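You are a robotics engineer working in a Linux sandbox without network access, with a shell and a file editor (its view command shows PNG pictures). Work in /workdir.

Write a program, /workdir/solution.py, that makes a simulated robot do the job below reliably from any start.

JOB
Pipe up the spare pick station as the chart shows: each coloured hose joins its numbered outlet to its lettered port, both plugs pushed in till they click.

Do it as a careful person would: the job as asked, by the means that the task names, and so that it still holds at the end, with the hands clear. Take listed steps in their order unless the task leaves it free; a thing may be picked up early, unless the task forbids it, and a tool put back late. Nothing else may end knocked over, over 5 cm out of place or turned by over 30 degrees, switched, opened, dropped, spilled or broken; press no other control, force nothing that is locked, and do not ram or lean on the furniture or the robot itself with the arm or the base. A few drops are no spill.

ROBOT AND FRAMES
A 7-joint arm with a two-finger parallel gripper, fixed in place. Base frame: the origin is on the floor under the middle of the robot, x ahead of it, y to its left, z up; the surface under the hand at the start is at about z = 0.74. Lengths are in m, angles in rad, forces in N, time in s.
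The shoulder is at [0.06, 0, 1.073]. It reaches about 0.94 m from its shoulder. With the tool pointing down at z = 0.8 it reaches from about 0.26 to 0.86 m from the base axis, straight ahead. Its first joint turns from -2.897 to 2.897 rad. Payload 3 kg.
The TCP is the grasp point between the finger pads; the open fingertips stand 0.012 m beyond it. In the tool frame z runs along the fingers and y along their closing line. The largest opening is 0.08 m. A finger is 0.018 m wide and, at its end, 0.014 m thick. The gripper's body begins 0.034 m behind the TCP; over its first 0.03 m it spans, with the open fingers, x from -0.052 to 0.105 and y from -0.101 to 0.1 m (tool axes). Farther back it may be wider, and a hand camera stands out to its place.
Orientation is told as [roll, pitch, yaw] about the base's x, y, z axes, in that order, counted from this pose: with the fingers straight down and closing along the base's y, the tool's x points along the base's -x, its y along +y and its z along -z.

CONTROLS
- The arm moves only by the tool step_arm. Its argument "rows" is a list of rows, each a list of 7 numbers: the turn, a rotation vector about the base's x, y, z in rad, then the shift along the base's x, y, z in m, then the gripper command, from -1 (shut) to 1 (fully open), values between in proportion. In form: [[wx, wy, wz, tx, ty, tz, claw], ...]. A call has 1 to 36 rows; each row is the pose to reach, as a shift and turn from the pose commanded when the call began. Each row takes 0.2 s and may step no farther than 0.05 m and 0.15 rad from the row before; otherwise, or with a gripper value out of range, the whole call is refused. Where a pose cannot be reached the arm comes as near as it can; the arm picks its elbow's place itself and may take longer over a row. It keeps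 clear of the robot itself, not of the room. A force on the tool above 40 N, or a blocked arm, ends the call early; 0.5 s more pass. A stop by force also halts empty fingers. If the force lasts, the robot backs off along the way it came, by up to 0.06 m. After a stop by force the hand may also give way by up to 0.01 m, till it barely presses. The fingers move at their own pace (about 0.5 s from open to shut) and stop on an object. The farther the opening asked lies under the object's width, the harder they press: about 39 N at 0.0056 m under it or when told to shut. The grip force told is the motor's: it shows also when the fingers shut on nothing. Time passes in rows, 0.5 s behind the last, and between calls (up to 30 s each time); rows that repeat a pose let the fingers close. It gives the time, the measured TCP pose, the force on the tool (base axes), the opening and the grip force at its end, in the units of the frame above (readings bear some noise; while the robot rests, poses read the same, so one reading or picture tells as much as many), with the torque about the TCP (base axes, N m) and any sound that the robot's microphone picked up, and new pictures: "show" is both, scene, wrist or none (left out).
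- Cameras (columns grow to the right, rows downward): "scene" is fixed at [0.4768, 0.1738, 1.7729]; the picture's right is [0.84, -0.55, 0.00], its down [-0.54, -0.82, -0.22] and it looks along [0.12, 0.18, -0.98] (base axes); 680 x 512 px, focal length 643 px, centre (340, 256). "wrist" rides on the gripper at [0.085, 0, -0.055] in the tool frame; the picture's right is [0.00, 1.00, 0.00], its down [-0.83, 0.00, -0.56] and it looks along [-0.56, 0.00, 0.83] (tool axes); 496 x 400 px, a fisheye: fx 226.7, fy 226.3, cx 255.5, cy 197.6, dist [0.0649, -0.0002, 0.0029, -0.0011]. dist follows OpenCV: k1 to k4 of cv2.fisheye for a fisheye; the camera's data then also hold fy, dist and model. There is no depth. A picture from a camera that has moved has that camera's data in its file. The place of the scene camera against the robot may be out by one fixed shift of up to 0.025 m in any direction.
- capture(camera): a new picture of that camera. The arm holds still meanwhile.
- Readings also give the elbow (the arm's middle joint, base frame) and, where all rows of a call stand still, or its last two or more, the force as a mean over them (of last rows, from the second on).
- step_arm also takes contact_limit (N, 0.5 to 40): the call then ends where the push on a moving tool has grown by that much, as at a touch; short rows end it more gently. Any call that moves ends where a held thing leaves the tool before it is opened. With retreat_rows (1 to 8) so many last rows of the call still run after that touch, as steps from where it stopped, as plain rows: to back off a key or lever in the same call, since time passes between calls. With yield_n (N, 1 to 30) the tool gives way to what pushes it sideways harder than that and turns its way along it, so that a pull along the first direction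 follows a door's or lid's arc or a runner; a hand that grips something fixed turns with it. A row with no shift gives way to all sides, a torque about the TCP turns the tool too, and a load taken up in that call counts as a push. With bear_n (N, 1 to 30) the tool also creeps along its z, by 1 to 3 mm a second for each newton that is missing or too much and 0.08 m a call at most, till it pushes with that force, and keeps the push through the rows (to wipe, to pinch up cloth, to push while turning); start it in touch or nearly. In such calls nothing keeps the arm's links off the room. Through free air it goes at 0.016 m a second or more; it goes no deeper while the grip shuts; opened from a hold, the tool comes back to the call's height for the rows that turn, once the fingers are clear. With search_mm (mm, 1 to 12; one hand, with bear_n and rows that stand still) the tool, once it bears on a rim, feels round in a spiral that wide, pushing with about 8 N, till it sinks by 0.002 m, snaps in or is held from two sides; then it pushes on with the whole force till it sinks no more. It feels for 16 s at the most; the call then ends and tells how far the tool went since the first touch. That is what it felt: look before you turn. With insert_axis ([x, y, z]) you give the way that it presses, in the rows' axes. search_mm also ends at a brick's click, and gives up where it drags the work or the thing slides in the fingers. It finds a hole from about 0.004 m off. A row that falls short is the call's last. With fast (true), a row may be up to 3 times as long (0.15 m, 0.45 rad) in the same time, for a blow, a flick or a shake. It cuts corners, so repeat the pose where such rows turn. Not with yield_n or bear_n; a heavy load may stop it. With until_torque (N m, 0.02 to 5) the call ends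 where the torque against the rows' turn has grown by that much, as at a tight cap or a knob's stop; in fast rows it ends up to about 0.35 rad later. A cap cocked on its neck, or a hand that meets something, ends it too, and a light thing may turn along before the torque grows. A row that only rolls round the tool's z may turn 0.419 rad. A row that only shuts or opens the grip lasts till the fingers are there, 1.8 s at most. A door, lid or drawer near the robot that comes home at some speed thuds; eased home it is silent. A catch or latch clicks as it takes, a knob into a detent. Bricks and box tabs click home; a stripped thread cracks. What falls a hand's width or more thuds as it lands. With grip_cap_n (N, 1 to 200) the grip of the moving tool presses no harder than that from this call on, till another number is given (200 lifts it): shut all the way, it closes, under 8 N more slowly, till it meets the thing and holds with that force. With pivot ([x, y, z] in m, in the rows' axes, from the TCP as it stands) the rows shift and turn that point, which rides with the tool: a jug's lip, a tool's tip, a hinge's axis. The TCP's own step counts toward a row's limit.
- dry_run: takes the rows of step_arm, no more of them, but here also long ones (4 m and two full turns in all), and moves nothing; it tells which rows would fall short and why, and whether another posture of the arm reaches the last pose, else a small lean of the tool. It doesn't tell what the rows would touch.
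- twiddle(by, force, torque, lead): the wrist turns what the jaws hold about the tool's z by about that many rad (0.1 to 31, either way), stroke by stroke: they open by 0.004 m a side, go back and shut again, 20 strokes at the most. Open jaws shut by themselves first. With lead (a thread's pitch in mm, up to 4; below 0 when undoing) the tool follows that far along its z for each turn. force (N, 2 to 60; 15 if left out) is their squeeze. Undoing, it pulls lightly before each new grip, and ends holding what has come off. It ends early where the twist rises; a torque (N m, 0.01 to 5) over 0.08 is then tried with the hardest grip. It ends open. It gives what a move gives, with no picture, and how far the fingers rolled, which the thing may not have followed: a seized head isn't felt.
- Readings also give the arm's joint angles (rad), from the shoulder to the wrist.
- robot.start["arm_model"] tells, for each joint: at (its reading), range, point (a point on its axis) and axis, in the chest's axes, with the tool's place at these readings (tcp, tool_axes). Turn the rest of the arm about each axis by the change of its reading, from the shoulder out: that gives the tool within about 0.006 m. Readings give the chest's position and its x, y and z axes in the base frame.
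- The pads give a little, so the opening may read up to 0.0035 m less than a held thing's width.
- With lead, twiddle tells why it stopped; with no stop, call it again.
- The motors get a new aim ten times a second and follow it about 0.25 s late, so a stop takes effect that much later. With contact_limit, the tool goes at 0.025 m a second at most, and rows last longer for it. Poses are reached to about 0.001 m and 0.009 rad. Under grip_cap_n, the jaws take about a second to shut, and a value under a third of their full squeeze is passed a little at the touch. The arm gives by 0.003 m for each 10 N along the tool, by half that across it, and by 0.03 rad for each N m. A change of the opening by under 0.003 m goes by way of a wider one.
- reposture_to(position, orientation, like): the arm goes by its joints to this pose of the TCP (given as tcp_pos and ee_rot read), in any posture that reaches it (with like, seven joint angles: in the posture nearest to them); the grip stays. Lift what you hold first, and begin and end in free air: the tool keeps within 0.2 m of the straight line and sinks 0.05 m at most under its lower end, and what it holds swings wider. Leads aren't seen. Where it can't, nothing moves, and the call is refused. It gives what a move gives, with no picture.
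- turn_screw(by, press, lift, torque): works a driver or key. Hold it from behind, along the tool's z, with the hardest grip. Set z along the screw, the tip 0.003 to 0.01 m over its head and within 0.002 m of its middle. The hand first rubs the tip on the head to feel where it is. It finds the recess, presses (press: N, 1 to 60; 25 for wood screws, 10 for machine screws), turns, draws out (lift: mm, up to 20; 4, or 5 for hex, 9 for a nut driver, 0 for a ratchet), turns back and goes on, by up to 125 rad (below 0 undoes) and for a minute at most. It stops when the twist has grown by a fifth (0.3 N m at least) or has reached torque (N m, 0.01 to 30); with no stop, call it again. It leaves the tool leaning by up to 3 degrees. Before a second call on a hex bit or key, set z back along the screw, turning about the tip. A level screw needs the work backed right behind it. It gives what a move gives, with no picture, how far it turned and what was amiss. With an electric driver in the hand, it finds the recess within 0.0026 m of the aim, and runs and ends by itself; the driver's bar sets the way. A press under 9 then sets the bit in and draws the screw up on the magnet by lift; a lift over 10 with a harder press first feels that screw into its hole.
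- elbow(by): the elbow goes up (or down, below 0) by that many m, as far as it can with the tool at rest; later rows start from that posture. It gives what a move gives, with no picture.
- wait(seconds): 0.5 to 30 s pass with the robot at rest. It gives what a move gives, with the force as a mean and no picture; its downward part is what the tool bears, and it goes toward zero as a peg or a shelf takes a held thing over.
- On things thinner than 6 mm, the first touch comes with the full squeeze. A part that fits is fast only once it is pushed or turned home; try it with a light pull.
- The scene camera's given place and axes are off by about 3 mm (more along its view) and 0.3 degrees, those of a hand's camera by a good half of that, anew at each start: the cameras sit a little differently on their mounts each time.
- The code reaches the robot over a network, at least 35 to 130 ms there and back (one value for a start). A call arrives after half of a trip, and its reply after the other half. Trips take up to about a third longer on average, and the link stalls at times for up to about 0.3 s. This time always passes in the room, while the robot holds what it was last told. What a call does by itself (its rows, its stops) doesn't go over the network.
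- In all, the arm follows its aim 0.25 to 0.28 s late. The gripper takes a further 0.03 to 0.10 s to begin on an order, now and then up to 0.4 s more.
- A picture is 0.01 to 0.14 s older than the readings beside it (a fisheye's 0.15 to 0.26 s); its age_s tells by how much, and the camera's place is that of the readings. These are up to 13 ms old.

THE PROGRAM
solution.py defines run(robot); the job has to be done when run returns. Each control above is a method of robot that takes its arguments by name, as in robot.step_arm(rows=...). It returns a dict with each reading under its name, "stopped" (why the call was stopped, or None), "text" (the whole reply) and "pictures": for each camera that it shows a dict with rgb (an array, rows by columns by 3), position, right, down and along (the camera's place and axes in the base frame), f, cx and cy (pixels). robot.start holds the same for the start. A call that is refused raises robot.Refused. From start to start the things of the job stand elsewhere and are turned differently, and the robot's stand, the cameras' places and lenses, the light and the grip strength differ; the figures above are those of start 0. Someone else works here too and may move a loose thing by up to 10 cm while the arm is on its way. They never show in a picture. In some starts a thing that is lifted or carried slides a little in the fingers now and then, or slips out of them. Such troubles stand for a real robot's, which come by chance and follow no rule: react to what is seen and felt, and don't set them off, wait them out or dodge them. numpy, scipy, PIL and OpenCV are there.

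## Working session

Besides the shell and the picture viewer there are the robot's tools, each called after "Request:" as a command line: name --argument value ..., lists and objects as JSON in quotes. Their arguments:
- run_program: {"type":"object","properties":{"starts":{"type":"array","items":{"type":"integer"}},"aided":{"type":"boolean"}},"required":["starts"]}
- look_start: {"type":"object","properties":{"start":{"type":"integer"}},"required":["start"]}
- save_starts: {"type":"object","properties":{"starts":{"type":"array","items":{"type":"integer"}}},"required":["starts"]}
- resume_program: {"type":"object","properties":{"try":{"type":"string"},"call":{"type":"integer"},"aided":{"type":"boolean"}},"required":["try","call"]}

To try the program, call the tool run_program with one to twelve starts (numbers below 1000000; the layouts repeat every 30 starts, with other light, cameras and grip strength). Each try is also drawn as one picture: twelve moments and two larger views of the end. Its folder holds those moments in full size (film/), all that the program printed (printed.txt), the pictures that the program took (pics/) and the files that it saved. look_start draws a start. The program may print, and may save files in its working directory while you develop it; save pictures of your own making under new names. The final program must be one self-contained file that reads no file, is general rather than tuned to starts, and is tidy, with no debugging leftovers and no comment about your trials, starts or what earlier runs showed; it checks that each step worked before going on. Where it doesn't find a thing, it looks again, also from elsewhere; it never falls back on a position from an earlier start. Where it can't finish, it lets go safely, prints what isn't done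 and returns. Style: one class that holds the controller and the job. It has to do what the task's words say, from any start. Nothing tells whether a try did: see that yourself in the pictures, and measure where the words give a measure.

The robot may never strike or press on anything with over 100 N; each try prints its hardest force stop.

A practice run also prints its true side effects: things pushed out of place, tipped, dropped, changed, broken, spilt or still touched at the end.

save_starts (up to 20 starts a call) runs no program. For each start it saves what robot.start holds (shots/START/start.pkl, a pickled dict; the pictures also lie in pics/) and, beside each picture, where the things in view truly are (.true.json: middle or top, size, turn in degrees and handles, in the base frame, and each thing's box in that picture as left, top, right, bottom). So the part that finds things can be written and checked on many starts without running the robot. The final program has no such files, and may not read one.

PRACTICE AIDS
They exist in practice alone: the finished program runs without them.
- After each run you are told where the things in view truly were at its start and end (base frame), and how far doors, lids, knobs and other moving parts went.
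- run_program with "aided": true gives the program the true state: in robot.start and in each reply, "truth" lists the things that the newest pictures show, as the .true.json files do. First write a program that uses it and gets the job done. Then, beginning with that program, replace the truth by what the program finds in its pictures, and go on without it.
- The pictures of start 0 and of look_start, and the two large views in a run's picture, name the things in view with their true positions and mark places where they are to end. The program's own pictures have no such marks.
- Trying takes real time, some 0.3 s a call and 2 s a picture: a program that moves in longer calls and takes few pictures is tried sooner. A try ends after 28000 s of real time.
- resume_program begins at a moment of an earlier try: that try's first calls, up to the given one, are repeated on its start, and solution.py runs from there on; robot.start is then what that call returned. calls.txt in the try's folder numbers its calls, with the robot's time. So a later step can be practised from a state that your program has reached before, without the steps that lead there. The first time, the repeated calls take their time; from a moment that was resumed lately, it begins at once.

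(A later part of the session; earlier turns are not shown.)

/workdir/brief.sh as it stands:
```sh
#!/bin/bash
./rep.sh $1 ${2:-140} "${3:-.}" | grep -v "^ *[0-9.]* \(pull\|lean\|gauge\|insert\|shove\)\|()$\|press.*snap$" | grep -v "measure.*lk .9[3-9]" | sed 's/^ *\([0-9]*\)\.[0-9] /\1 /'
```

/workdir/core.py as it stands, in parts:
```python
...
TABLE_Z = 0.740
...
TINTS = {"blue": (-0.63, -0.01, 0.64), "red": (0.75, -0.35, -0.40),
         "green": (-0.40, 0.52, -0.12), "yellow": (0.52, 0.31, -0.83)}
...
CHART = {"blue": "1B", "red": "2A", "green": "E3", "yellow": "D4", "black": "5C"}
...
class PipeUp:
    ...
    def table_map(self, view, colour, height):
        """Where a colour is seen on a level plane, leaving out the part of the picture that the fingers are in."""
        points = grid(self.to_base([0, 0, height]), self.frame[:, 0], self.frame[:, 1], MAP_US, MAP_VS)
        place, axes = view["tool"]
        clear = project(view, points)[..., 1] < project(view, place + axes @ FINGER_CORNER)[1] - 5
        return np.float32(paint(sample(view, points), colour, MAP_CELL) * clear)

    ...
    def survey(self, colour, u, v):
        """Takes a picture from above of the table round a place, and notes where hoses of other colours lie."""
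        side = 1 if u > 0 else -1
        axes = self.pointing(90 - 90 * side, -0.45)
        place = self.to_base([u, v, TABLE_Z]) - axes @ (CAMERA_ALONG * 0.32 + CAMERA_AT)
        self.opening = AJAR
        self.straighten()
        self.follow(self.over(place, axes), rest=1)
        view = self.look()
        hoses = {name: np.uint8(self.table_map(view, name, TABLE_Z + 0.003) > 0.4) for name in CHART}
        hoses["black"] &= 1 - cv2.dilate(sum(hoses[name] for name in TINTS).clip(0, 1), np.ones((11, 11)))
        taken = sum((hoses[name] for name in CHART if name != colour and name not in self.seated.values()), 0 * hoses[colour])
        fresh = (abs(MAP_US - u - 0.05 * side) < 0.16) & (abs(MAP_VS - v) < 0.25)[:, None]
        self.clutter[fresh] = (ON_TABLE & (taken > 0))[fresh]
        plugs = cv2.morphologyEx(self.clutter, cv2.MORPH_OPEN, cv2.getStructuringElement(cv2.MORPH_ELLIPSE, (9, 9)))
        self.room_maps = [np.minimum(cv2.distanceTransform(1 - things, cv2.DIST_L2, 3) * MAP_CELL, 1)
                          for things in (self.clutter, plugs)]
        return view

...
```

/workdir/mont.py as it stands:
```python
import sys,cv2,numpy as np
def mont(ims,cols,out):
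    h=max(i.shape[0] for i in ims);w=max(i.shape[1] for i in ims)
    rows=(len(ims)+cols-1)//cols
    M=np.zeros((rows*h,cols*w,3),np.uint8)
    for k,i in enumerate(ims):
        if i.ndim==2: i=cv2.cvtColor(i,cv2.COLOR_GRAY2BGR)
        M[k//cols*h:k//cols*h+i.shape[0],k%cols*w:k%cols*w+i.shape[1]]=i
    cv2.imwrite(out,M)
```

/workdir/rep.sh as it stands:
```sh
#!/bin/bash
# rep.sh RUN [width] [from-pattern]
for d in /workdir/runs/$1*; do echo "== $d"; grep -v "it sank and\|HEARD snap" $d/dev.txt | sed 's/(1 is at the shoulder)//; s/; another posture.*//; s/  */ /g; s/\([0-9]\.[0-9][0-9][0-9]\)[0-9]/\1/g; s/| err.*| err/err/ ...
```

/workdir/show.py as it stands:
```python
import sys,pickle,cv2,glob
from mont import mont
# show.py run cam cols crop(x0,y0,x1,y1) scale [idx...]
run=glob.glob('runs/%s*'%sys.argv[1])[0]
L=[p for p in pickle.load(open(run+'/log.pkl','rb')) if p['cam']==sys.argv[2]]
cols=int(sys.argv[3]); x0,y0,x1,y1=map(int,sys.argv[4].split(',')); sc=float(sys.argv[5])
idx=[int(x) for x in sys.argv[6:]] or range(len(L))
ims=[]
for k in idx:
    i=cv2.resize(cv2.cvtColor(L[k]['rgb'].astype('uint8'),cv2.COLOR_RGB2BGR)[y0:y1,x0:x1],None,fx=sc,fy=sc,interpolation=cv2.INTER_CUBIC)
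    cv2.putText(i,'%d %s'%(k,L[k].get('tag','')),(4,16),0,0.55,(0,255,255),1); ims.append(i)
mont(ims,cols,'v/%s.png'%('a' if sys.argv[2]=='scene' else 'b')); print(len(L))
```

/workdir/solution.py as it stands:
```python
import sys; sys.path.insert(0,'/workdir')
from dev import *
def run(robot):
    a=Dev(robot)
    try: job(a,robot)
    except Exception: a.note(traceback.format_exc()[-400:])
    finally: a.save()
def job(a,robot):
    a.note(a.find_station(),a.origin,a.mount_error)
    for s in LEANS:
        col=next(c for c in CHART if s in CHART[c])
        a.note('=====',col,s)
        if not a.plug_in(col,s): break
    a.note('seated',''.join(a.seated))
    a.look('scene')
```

View /workdir/v/a.png

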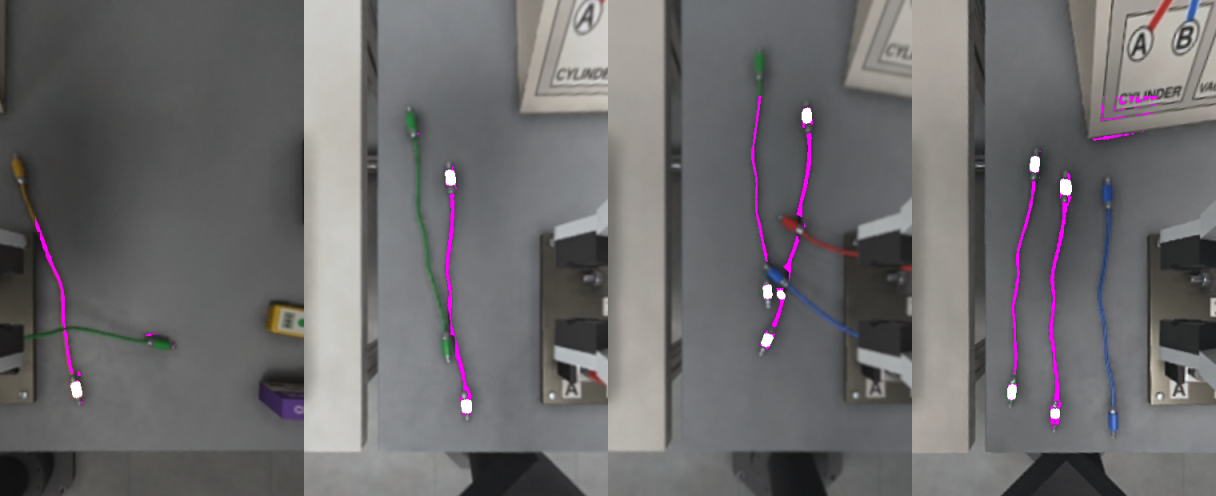

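```bash
cd /workdir && python - <<'E'
s=open('core.py').read()
s=s.replace("np.uint8(self.table_map(view, name, TABLE_Z + 0.003) > 0.4) for name in CHART}","np.uint8(self.table_map(view, name, TABLE_Z + 0.003) > (0.4 if name in TINTS else 0.6)) for name in CHART}")
open('core.py','w').write(s)
E
```

```text
(no output)
```

Request:
run_program --starts '[8,12,0,3]' --aided true

```text
start 8: the program ran to its end; ended at 894 s after 626 calls; force stops 0; side effects: none; picture: runs/027_start8/film.png
truly, at the start (base frame, m): blue air hose middle [0.334, 0.316, 0.743]; blue hose plug middle [0.436, 0.415, 0.746], turned -44.0 degrees; blue hose plug middle [0.24, 0.211, 0.746], turned -44.0 degrees; red air hose middle [0.716, -0.065, 0.743]; red hose plug middle [0.796, 0.051, 0.746], turned -37.0 degrees; red hose plug middle [0.627, -0.176, 0.746], turned -37.0 degrees; green air hose middle [0.284, 0.419, 0.743]; green hose plug middle [0.397, 0.504, 0.746], turned -51.0 degrees; green hose plug middle [0.177, 0.326, 0.746], turned -51.0 degrees; yellow air hose middle [0.63, 0.035, 0.743]; yellow hose plug middle [0.721, 0.144, 0.746], turned -41.0 degrees; yellow hose plug middle [0.533, -0.068, 0.746], turned -41.0 degrees; black air hose middle [0.295, 0.366, 0.743]; black hose plug middle [0.403, 0.458, 0.746], turned -47.0 degrees; black hose plug middle [0.194, 0.267, 0.746], turned -48.0 degrees
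truly, at the end (base frame, m): blue air hose middle [0.396, 0.228, 0.861]; blue hose plug middle [0.387, 0.169, 0.806], turned -115.0 degrees; blue hose plug middle [0.454, 0.243, 0.808], turned 113.0 degrees; red air hose middle [0.407, 0.236, 0.865]; red hose plug middle [0.483, 0.214, 0.808], turned -67.0 degrees; red hose plug middle [0.349, 0.207, 0.807], turned 72.0 degrees; green air hose middle [0.486, 0.115, 0.852]; green hose plug middle [0.511, 0.186, 0.808], turned 23.0 degrees; green hose plug middle [0.518, 0.037, 0.802], turned 8.0 degrees; yellow air hose middle [0.52, 0.121, 0.878]; yellow hose plug middle [0.539, 0.158, 0.808], turned -24.0 degrees; yellow hose plug middle [0.49, 0.066, 0.802], turned -7.0 degrees; black air hose middle [0.549, 0.072, 0.797]; black hose plug middle [0.633, 0.009, 0.746], turned -110.0 degrees; black hose plug middle [0.567, 0.13, 0.808], turned 113.0 degrees; piping chart middle [0.693, 0.431, 0.873], turned -37.0 degrees

start 12: the program ran to its end; ended at 806 s after 491 calls; force stops 0; side effects: none; picture: runs/027_start12/film.png
truly, at the start (base frame, m): blue air hose middle [0.255, 0.399, 0.743]; blue hose plug middle [0.358, 0.497, 0.746], turned -44.0 degrees; blue hose plug middle [0.159, 0.295, 0.746], turned -45.0 degrees; red air hose middle [0.69, 0.089, 0.743]; red hose plug middle [0.811, 0.163, 0.746], turned -61.0 degrees; red hose plug middle [0.564, 0.024, 0.746], turned -61.0 degrees; green air hose middle [0.255, 0.517, 0.743]; green hose plug middle [0.348, 0.624, 0.746], turned -39.0 degrees; green hose plug middle [0.169, 0.404, 0.746], turned -39.0 degrees; yellow air hose middle [0.591, 0.123, 0.743]; yellow hose plug middle [0.685, 0.229, 0.746], turned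 -44.0 degrees; yellow hose plug middle [0.49, 0.024, 0.746], turned -44.0 degrees; black air hose middle [0.237, 0.439, 0.743]; black hose plug middle [0.333, 0.543, 0.746], turned -41.0 degrees; black hose plug middle [0.148, 0.329, 0.746], turned -41.0 degrees; piping chart middle [0.67, 0.463, 0.873], turned -44.0 degrees
truly, at the end (base frame, m): blue air hose middle [0.338, 0.278, 0.88]; blue hose plug middle [0.317, 0.24, 0.806], turned -116.0 degrees; blue hose plug middle [0.384, 0.313, 0.808], turned 112.0 degrees; red air hose middle [0.343, 0.274, 0.877]; red hose plug middle [0.278, 0.278, 0.807], turned -176.0 degrees; red hose plug middle [0.412, 0.285, 0.809], turned 112.0 degrees; green air hose middle [0.415, 0.186, 0.847]; green hose plug middle [0.44, 0.257, 0.808], turned 46.0 degrees; green hose plug middle [0.448, 0.109, 0.802], turned 6.0 degrees; yellow air hose middle [0.448, 0.197, 0.877]; yellow hose plug middle [0.469, 0.228, 0.808], turned -23.0 degrees; yellow hose plug middle [0.419, 0.137, 0.803], turned -4.0 degrees; black air hose middle [0.501, 0.194, 0.804]; black hose plug middle [0.584, 0.252, 0.749], turned 165.0 degrees; black hose plug middle [0.497, 0.2, 0.808], turned 112.0 degrees; piping chart middle [0.67, 0.463, 0.873], turned -44.0 degrees

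start 0: the program ran to its end; ended at 646 s after 427 calls; force stops 0; side effects: none; picture: runs/027_start0/film.png
truly, at the start (base frame, m): blue air hose middle [0.406, 0.483, 0.745]; blue hose plug middle [0.499, 0.589, 0.746], turned -42.0 degrees; blue hose plug middle [0.332, 0.363, 0.746], turned -29.0 degrees; red air hose middle [0.821, 0.116, 0.743]; red hose plug middle [0.902, 0.232, 0.746], turned -37.0 degrees; red hose plug middle [0.733, 0.005, 0.746], turned -37.0 degrees; green air hose middle [0.384, 0.62, 0.743]; green hose plug middle [0.488, 0.716, 0.746], turned -45.0 degrees; green hose plug middle [0.287, 0.517, 0.746], turned -45.0 degrees; yellow air hose middle [0.749, 0.232, 0.743]; yellow hose plug middle [0.816, 0.357, 0.746], turned -30.0 degrees; yellow hose plug middle [0.673, 0.112, 0.746], turned -30.0 degrees; black air hose middle [0.459, 0.516, 0.743]; black hose plug middle [0.593, 0.562, 0.746], turned -67.0 degrees; black hose plug middle [0.326, 0.466, 0.746], turned -71.0 degrees
truly, at the end (base frame, m): blue air hose middle [0.501, 0.403, 0.861]; blue hose plug middle [0.493, 0.345, 0.806], turned -144.0 degrees; blue hose plug middle [0.561, 0.419, 0.808], turned 114.0 degrees; red air hose middle [0.521, 0.403, 0.875]; red hose plug middle [0.454, 0.384, 0.807], turned -115.0 degrees; red hose plug middle [0.589, 0.391, 0.808], turned 113.0 degrees; green air hose middle [0.621, 0.279, 0.838]; green hose plug middle [0.616, 0.363, 0.808], turned 143.0 degrees; green hose plug middle [0.624, 0.215, 0.803], turned 9.0 degrees; yellow air hose middle [0.658, 0.234, 0.795]; yellow hose plug middle [0.657, 0.143, 0.746], turned -37.0 degrees; yellow hose plug middle [0.596, 0.243, 0.802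], turned -7.0 degrees; black air hose middle [0.46, 0.515, 0.743]; black hose plug middle [0.593, 0.562, 0.746], turned -66.0 degrees; black hose plug middle [0.326, 0.466, 0.746], turned -73.0 degrees; piping chart middle [0.773, 0.636, 0.873], turned -45.0 degrees

start 3: the program ran to its end; ended at 785 s after 493 calls; force stops 0; side effects: none; picture: runs/027_start3/film.png
truly, at the start (base frame, m): blue air hose middle [0.372, 0.508, 0.743]; blue hose plug middle [0.479, 0.601, 0.746], turned -47.0 degrees; blue hose plug middle [0.271, 0.409, 0.746], turned -47.0 degrees; red air hose middle [0.744, 0.153, 0.743]; red hose plug middle [0.829, 0.267, 0.746], turned -39.0 degrees; red hose plug middle [0.651, 0.046, 0.746], turned -39.0 degrees; green air hose middle [0.428, 0.66, 0.743]; green hose plug middle [0.543, 0.742, 0.746], turned -53.0 degrees; green hose plug middle [0.319, 0.57, 0.746], turned -53.0 degrees; yellow air hose middle [0.702, 0.197, 0.743]; yellow hose plug middle [0.789, 0.309, 0.746], turned -40.0 degrees; yellow hose plug middle [0.608, 0.092, 0.746], turned -40.0 degrees; black air hose middle [0.421, 0.581, 0.743]; black hose plug middle [0.54, 0.658, 0.746], turned -55.0 degrees; black hose plug middle [0.307, 0.497, 0.746], turned -55.0 degrees
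truly, at the end (base frame, m): blue air hose middle [0.434, 0.397, 0.857]; blue hose plug middle [0.423, 0.345, 0.806], turned -113.0 degrees; blue hose plug middle [0.49, 0.419, 0.809], turned 113.0 degrees; red air hose middle [0.454, 0.406, 0.872]; red hose plug middle [0.384, 0.384, 0.806], turned -126.0 degrees; red hose plug middle [0.518, 0.391, 0.808], turned 112.0 degrees; green air hose middle [0.55, 0.278, 0.832]; green hose plug middle [0.546, 0.363, 0.808], turned 133.0 degrees; green hose plug middle [0.554, 0.214, 0.802], turned 9.0 degrees; yellow air hose middle [0.54, 0.314, 0.845]; yellow hose plug middle [0.574, 0.334, 0.808], turned -23.0 degrees; yellow hose plug middle [0.526, 0.243, 0.802], turned -7.0 degrees; black air hose middle [0.634, 0.302, 0.788]; black hose plug middle [0.73, 0.365, 0.746], turned 129.0 degrees; black hose plug middle [0.603, 0.306, 0.808], turned 113.0 degrees; piping chart middle [0.799, 0.534, 0.873], turned -55.0 degrees
```

```bash
cd /workdir; ./brief.sh 027_start8 190 "black 5" | head -30; ./brief.sh 027_start12 330 "black 5" | head;  ./brief.sh 027_start3 330 "black 5" | head; ./brief.sh 027_start0 140 "yellow D"; grep -c . runs/027*/dev.txt; grep -h "STOP\|HEARD [^s]" runs/027*/dev.txt | cut -c1-150
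```

```text
== /workdir/runs/027_start8
712 ===== black 5
725 plugs black -.240 .030 (([-.28 -.117] [-.231 -.973]) ([-.267 .162] [-.136 .991]))
735 gap .010 .182
765 carry True ([.374 .016 1.188] ([ .353 -.037 .96 ])) ([.381 .009 1. ] ([ .337 -.04 .772])) ([.23 .039 .941] ([ .265 -.037 .754])) ([.086 .057 .89 ] ([.198 .022 .751])) ([.087 .056 .875
794 ===== black C
802 plugs black .240 .030 (([.21 .012] [.861 .508]))
808 measure black err [ .8 .9 -.7] yaw 4.4 z .745 pitch 5.3 lk .67
832 plugs black .100 .130 (([.209 .012] [.865 .501]))
840 measure black err [ .4 1.2 -1.7] yaw 5.7 z .744 pitch 2.4 lk .73
845 plugs black .200 -.080 (([.21 .011] [.855 .519]))
851 measure black err [ .7 .9 -.7] yaw 5.8 z .745 pitch 3.4 lk .72
863 plugs black -.200 -.080 (([-.187 .371] [.054 .999]))
879 measure black err [368.4 215.5 -58.7] yaw 29.6 z .749 pitch .5 lk .00
893 seated 12ABDE345
== /workdir/runs/027_start12
678 ===== black 5
693 plugs black -.240 .030 (([-.276 .175] [-.107 .994]) ([-.257 -.103] [ .168 -.986]))
703 measure black err [ 1.1 -.1 -1.8] yaw -1.4 z .744 pitch 4.2 lk .89
703 gap .010 .182
726 carry True ([.378 .014 1.189] ([ .405 -.037 .97 ])) ([.379 .015 1. ] ([ .297 -.034 .78 ])) ([.233 .036 .944] ([ .264 -.037 .755])) ([.087 .057 .889] ([ .186 -.03 .752])) ([.087 .058 .873] ())
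740 ===== black C
770 plugs black .100 .130 (([.104 .149] [.131 .991]))
780 measure black err [ 1.7 .6 -.9] yaw -34.5 z .748 pitch -14.3 lk .77
805 seated 12ABDE345
== /workdir/runs/027_start3
648 ===== black 5
662 plugs black -.240 .030 (([-.262 -.023] [-.113 -.994]) ([-.213 .253] [.169 .986]))
672 measure black err [ 2.4 1. -1.4] yaw -2.3 z .744 pitch 4.9 lk .86
672 gap .010 .182
693 carry True ([ .356 -.012 1.19 ] ([ .396 -.074 .977])) ([.378 .014 .999] ([ .291 -.023 .78 ])) ([.231 .033 .944] ([ .263 -.034 .756])) ([.087 .057 .89 ] ([ .188 -.024 .752])) ([.087 .057 .874] ([.221 .035 .752]))
703 HEARD pop
716 ===== black C
740 plugs black .100 .130 (([.129 .179] [.106 .994]))
750 measure black err [ .7 -2.4 -3.4] yaw 6.7 z .742 pitch 12.6 lk .68
== /workdir/runs/027_start0
329 ===== yellow D
333 plugs yellow .240 .030 (([ .216 -.086] [ .24 -.971]))
344 gap -.010 2.196
344 shift [ .275 -.1 ] [-. -1.] 90.000 (False 0 0) 3 .018 .179
363 plugs yellow .240 .030 (([ .276 -.102] [ .06 -.998]) ([.167 .143] [-.657 .754]))
374 gap .010 .179
389 carry True ( ([ .179 -.01 .749]))
408 ===== green E
422 plugs green -.240 .030 (([-.342 .206] [-.01 1. ]) ([-.343 -.074] [-. -1.]))
432 gap -.013 2.455
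432 shift [-.305 . ] [-.574 -.819] 90.000 (False 0 0) 3 .009 .179
463 plugs green -.240 .030 (([-.303 -.003] [-.498 -.867]) ([-.349 .247] [-.741 .672]))
472 gap .010 .179
493 carry True ( ())
509 ===== green 3
512 plugs green .240 .030 (([ .174 -.126] [ .844 -.537]))
520 gap .002 1.085
520 shift [ .311 -.111] [ .956 -.292] 90.000 (False 0 0) 3 .010 .179
535 plugs green .240 .030 (([ .283 -.098] [ .984 -.179]))
544 gap .010 .179
550 dry 10 row 7, 8, 9, 10 (row 7: the arm is stretched; short by .003 m and .087 rad; no clear posture reaches the las
550 dry 10 row 10 (row 10: the arm is stretched; short by .009 m and .0 rad; no clear posture reaches the last pose fro
550 dry 10 row 7, 8, 9, 10 (row 7: the arm is stretched; short by .004 m and .122 rad; no clear posture reaches the las
558 carry True ( ())
580 SHORT .019 .001 [ .25 1.38 .55 .57 -.06 1.86 -2.43] 
583 ===== yellow 4
590 plugs yellow .240 .030 (([ .183 -.076] [ .157 -.988]))
600 gap -.011 2.226
618 plugs yellow .100 .130 (([.054 .362] [ 1. -.014]))
623 SHORT .048 .009 [ .62 1.23 . .55 -.27 1.34 -1.66] 
623 measure yellow err [-155.6 340.9 -22.4] yaw 28.6 z .779 pitch -7.1 lk -.43
645 seated 12ABDE3
runs/027_start0/dev.txt:135
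runs/027_start12/dev.txt:162
runs/027_start3/dev.txt:166
runs/027_start8/dev.txt:180
  96.2    HEARD pop
 703.4    HEARD pop
 475.6    HEARD pop
 549.4    HEARD pop
```

```bash
cd /workdir && grep -B3 -A2 "HEARD pop" runs/027_start3/dev.txt | cut -c1-170; grep -A3 "HEARD pop" runs/027_start0/dev.txt | cut -c1-250; cat > idx.py <<'E'
import pickle,sys,glob
L=pickle.load(open(glob.glob('/workdir/runs/%s*'%sys.argv[1])[0]+'/log.pkl','rb'))
print(' '.join('%d:%s'%(k,p['tag'].replace(' ','')) for k,p in enumerate([p for p in L if p['cam']==sys.argv[2]]) if float(sys.argv[3])<p['t']<float(sys.argv[4])))
E
python idx.py 027_start3 wrist 690 760; python idx.py 027_start12 wrist 720 790; python idx.py 027_start8 wrist 760 815
```

```text
 701.3    HEARD snap
 702.4 press 4/3.5[-1  1  4] 8/5.5[-1 -1  6] 11/6.5[-1 -2 11] 14/9.8[-2 -3 13] 18/11.6[-1 -2 14]snap
 702.4 pull 2.9600 0.0000 None
 703.4    HEARD pop
 703.4 gauge black -0.0006 0.7875 true shift [-0.4  0.4  0.6] w 0.0101 tilt 1
 710.4    HEARD snap
  96.2    HEARD pop
  96.2 gauge blue 0.0004 0.4013 true shift [-0.  -0.1  0.3] w 0.0101 tilt 2
 103.3    HEARD snap
 104.4 press 4/3.2[-2 -1  3] 8/5.2[-3 -2  5] 11/6.4[-3 -3 10] 14/7.5[-1 -5 15] 18/11.5[-2 -1 12]snap
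80:gauge694 81:gauge703 82:survey720 83:survey731 84:survey741 85:measure748 86:measure750 87:survey757
80:gauge727 81:survey747 82:survey758 83:survey771 84:measure778 85:measure781 86:survey788
84:gauge765 85:gauge774 86:survey802 87:measure806 88:measure808
```

```bash
cd /workdir && python show.py 027_start3 wrist 3 40,0,470,400 1 80 84 86 >/dev/null; cp v/b.png v/b1.png; python show.py 027_start12 wrist 3 40,0,470,400 1 80 83 85 > /dev/null; cp v/b.png v/b2.png;  python show.py 027_start8 wrist 3 40,0,470,400 1 85 86 88 >/dev/null; python -c "
import cv2,numpy as np
cv2.imwrite('v/b.png',np.vstack([cv2.imread('v/%s.png'%n) for n in ('b1','b2','b')]))"
```

```text
(no output)
```

View /workdir/v/b.png

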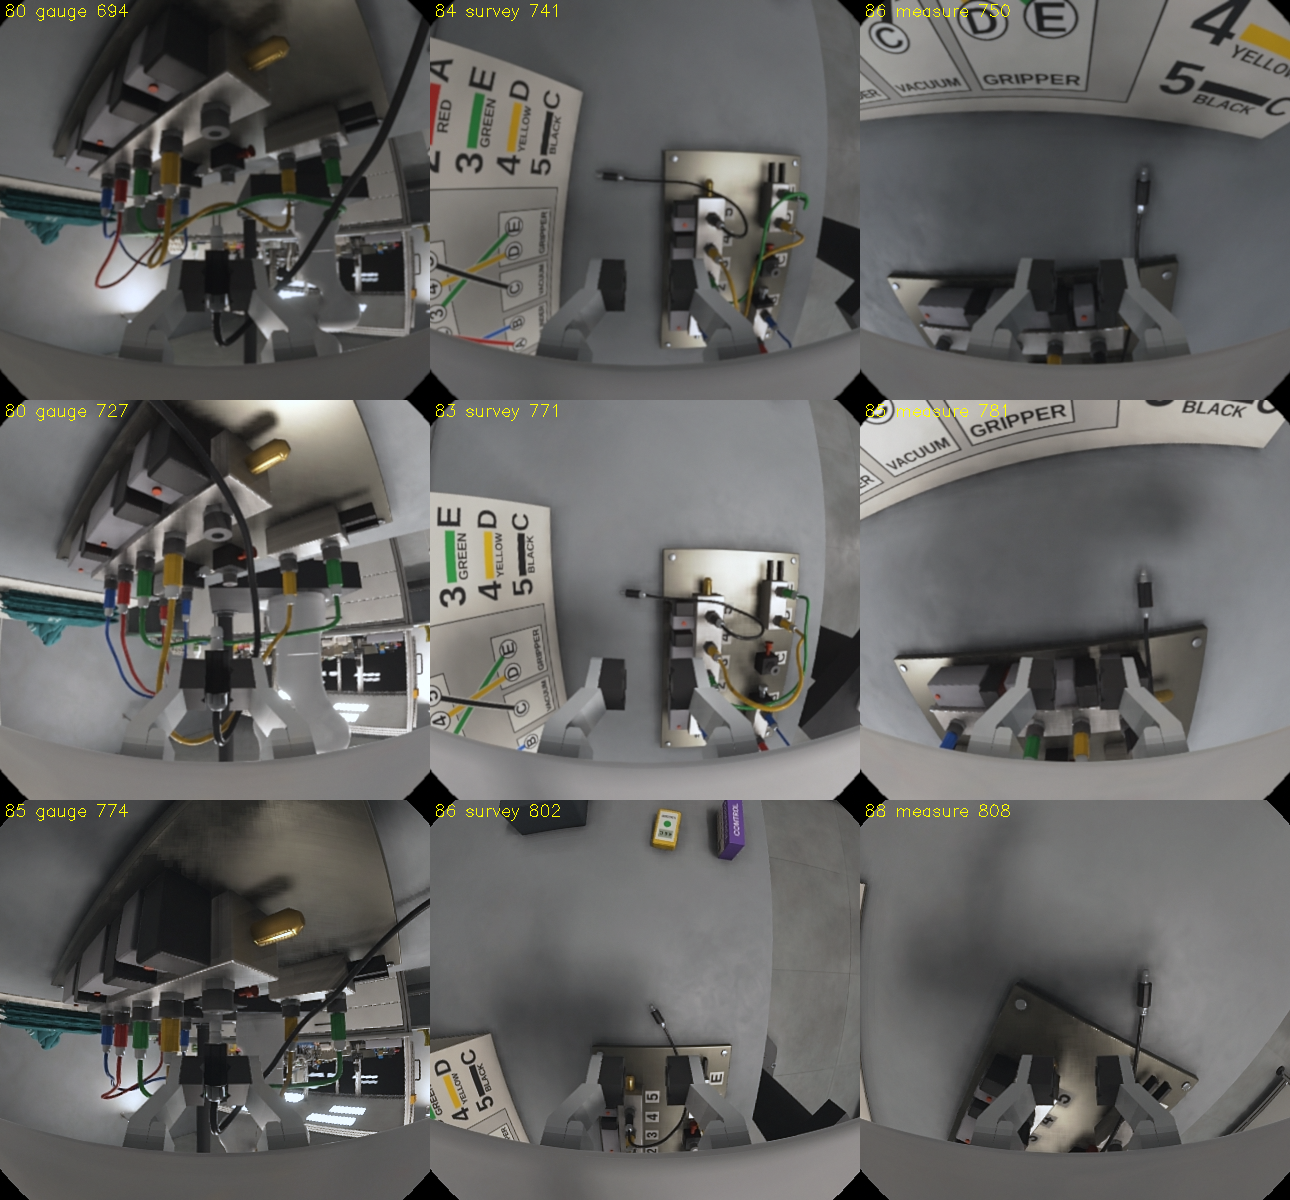

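```bash
cd /workdir; ls; wc -l core.py dev.py solution.py
```

```text
__pycache__
ba.pkl
ba.py
brief.sh
cam.py
coarse.pkl
col.py
core.py
core_v0.py
core_v1.py
core_v2.py
dev.py
ex1.py
ex2.py
ex3.py
ex4.py
ex5.py
ex6.py
idx.py
kin.py
lib0.py
mont.py
pics
pl1.py
rep.sh
runs
shots
show.py
sol_plan.py
solution.py
start0
t_cl.py
t_f.py
t_plug.py
t_rank.py
t_sv.py
v
  938 core.py
   61 dev.py
   15 solution.py
 1014 total
```

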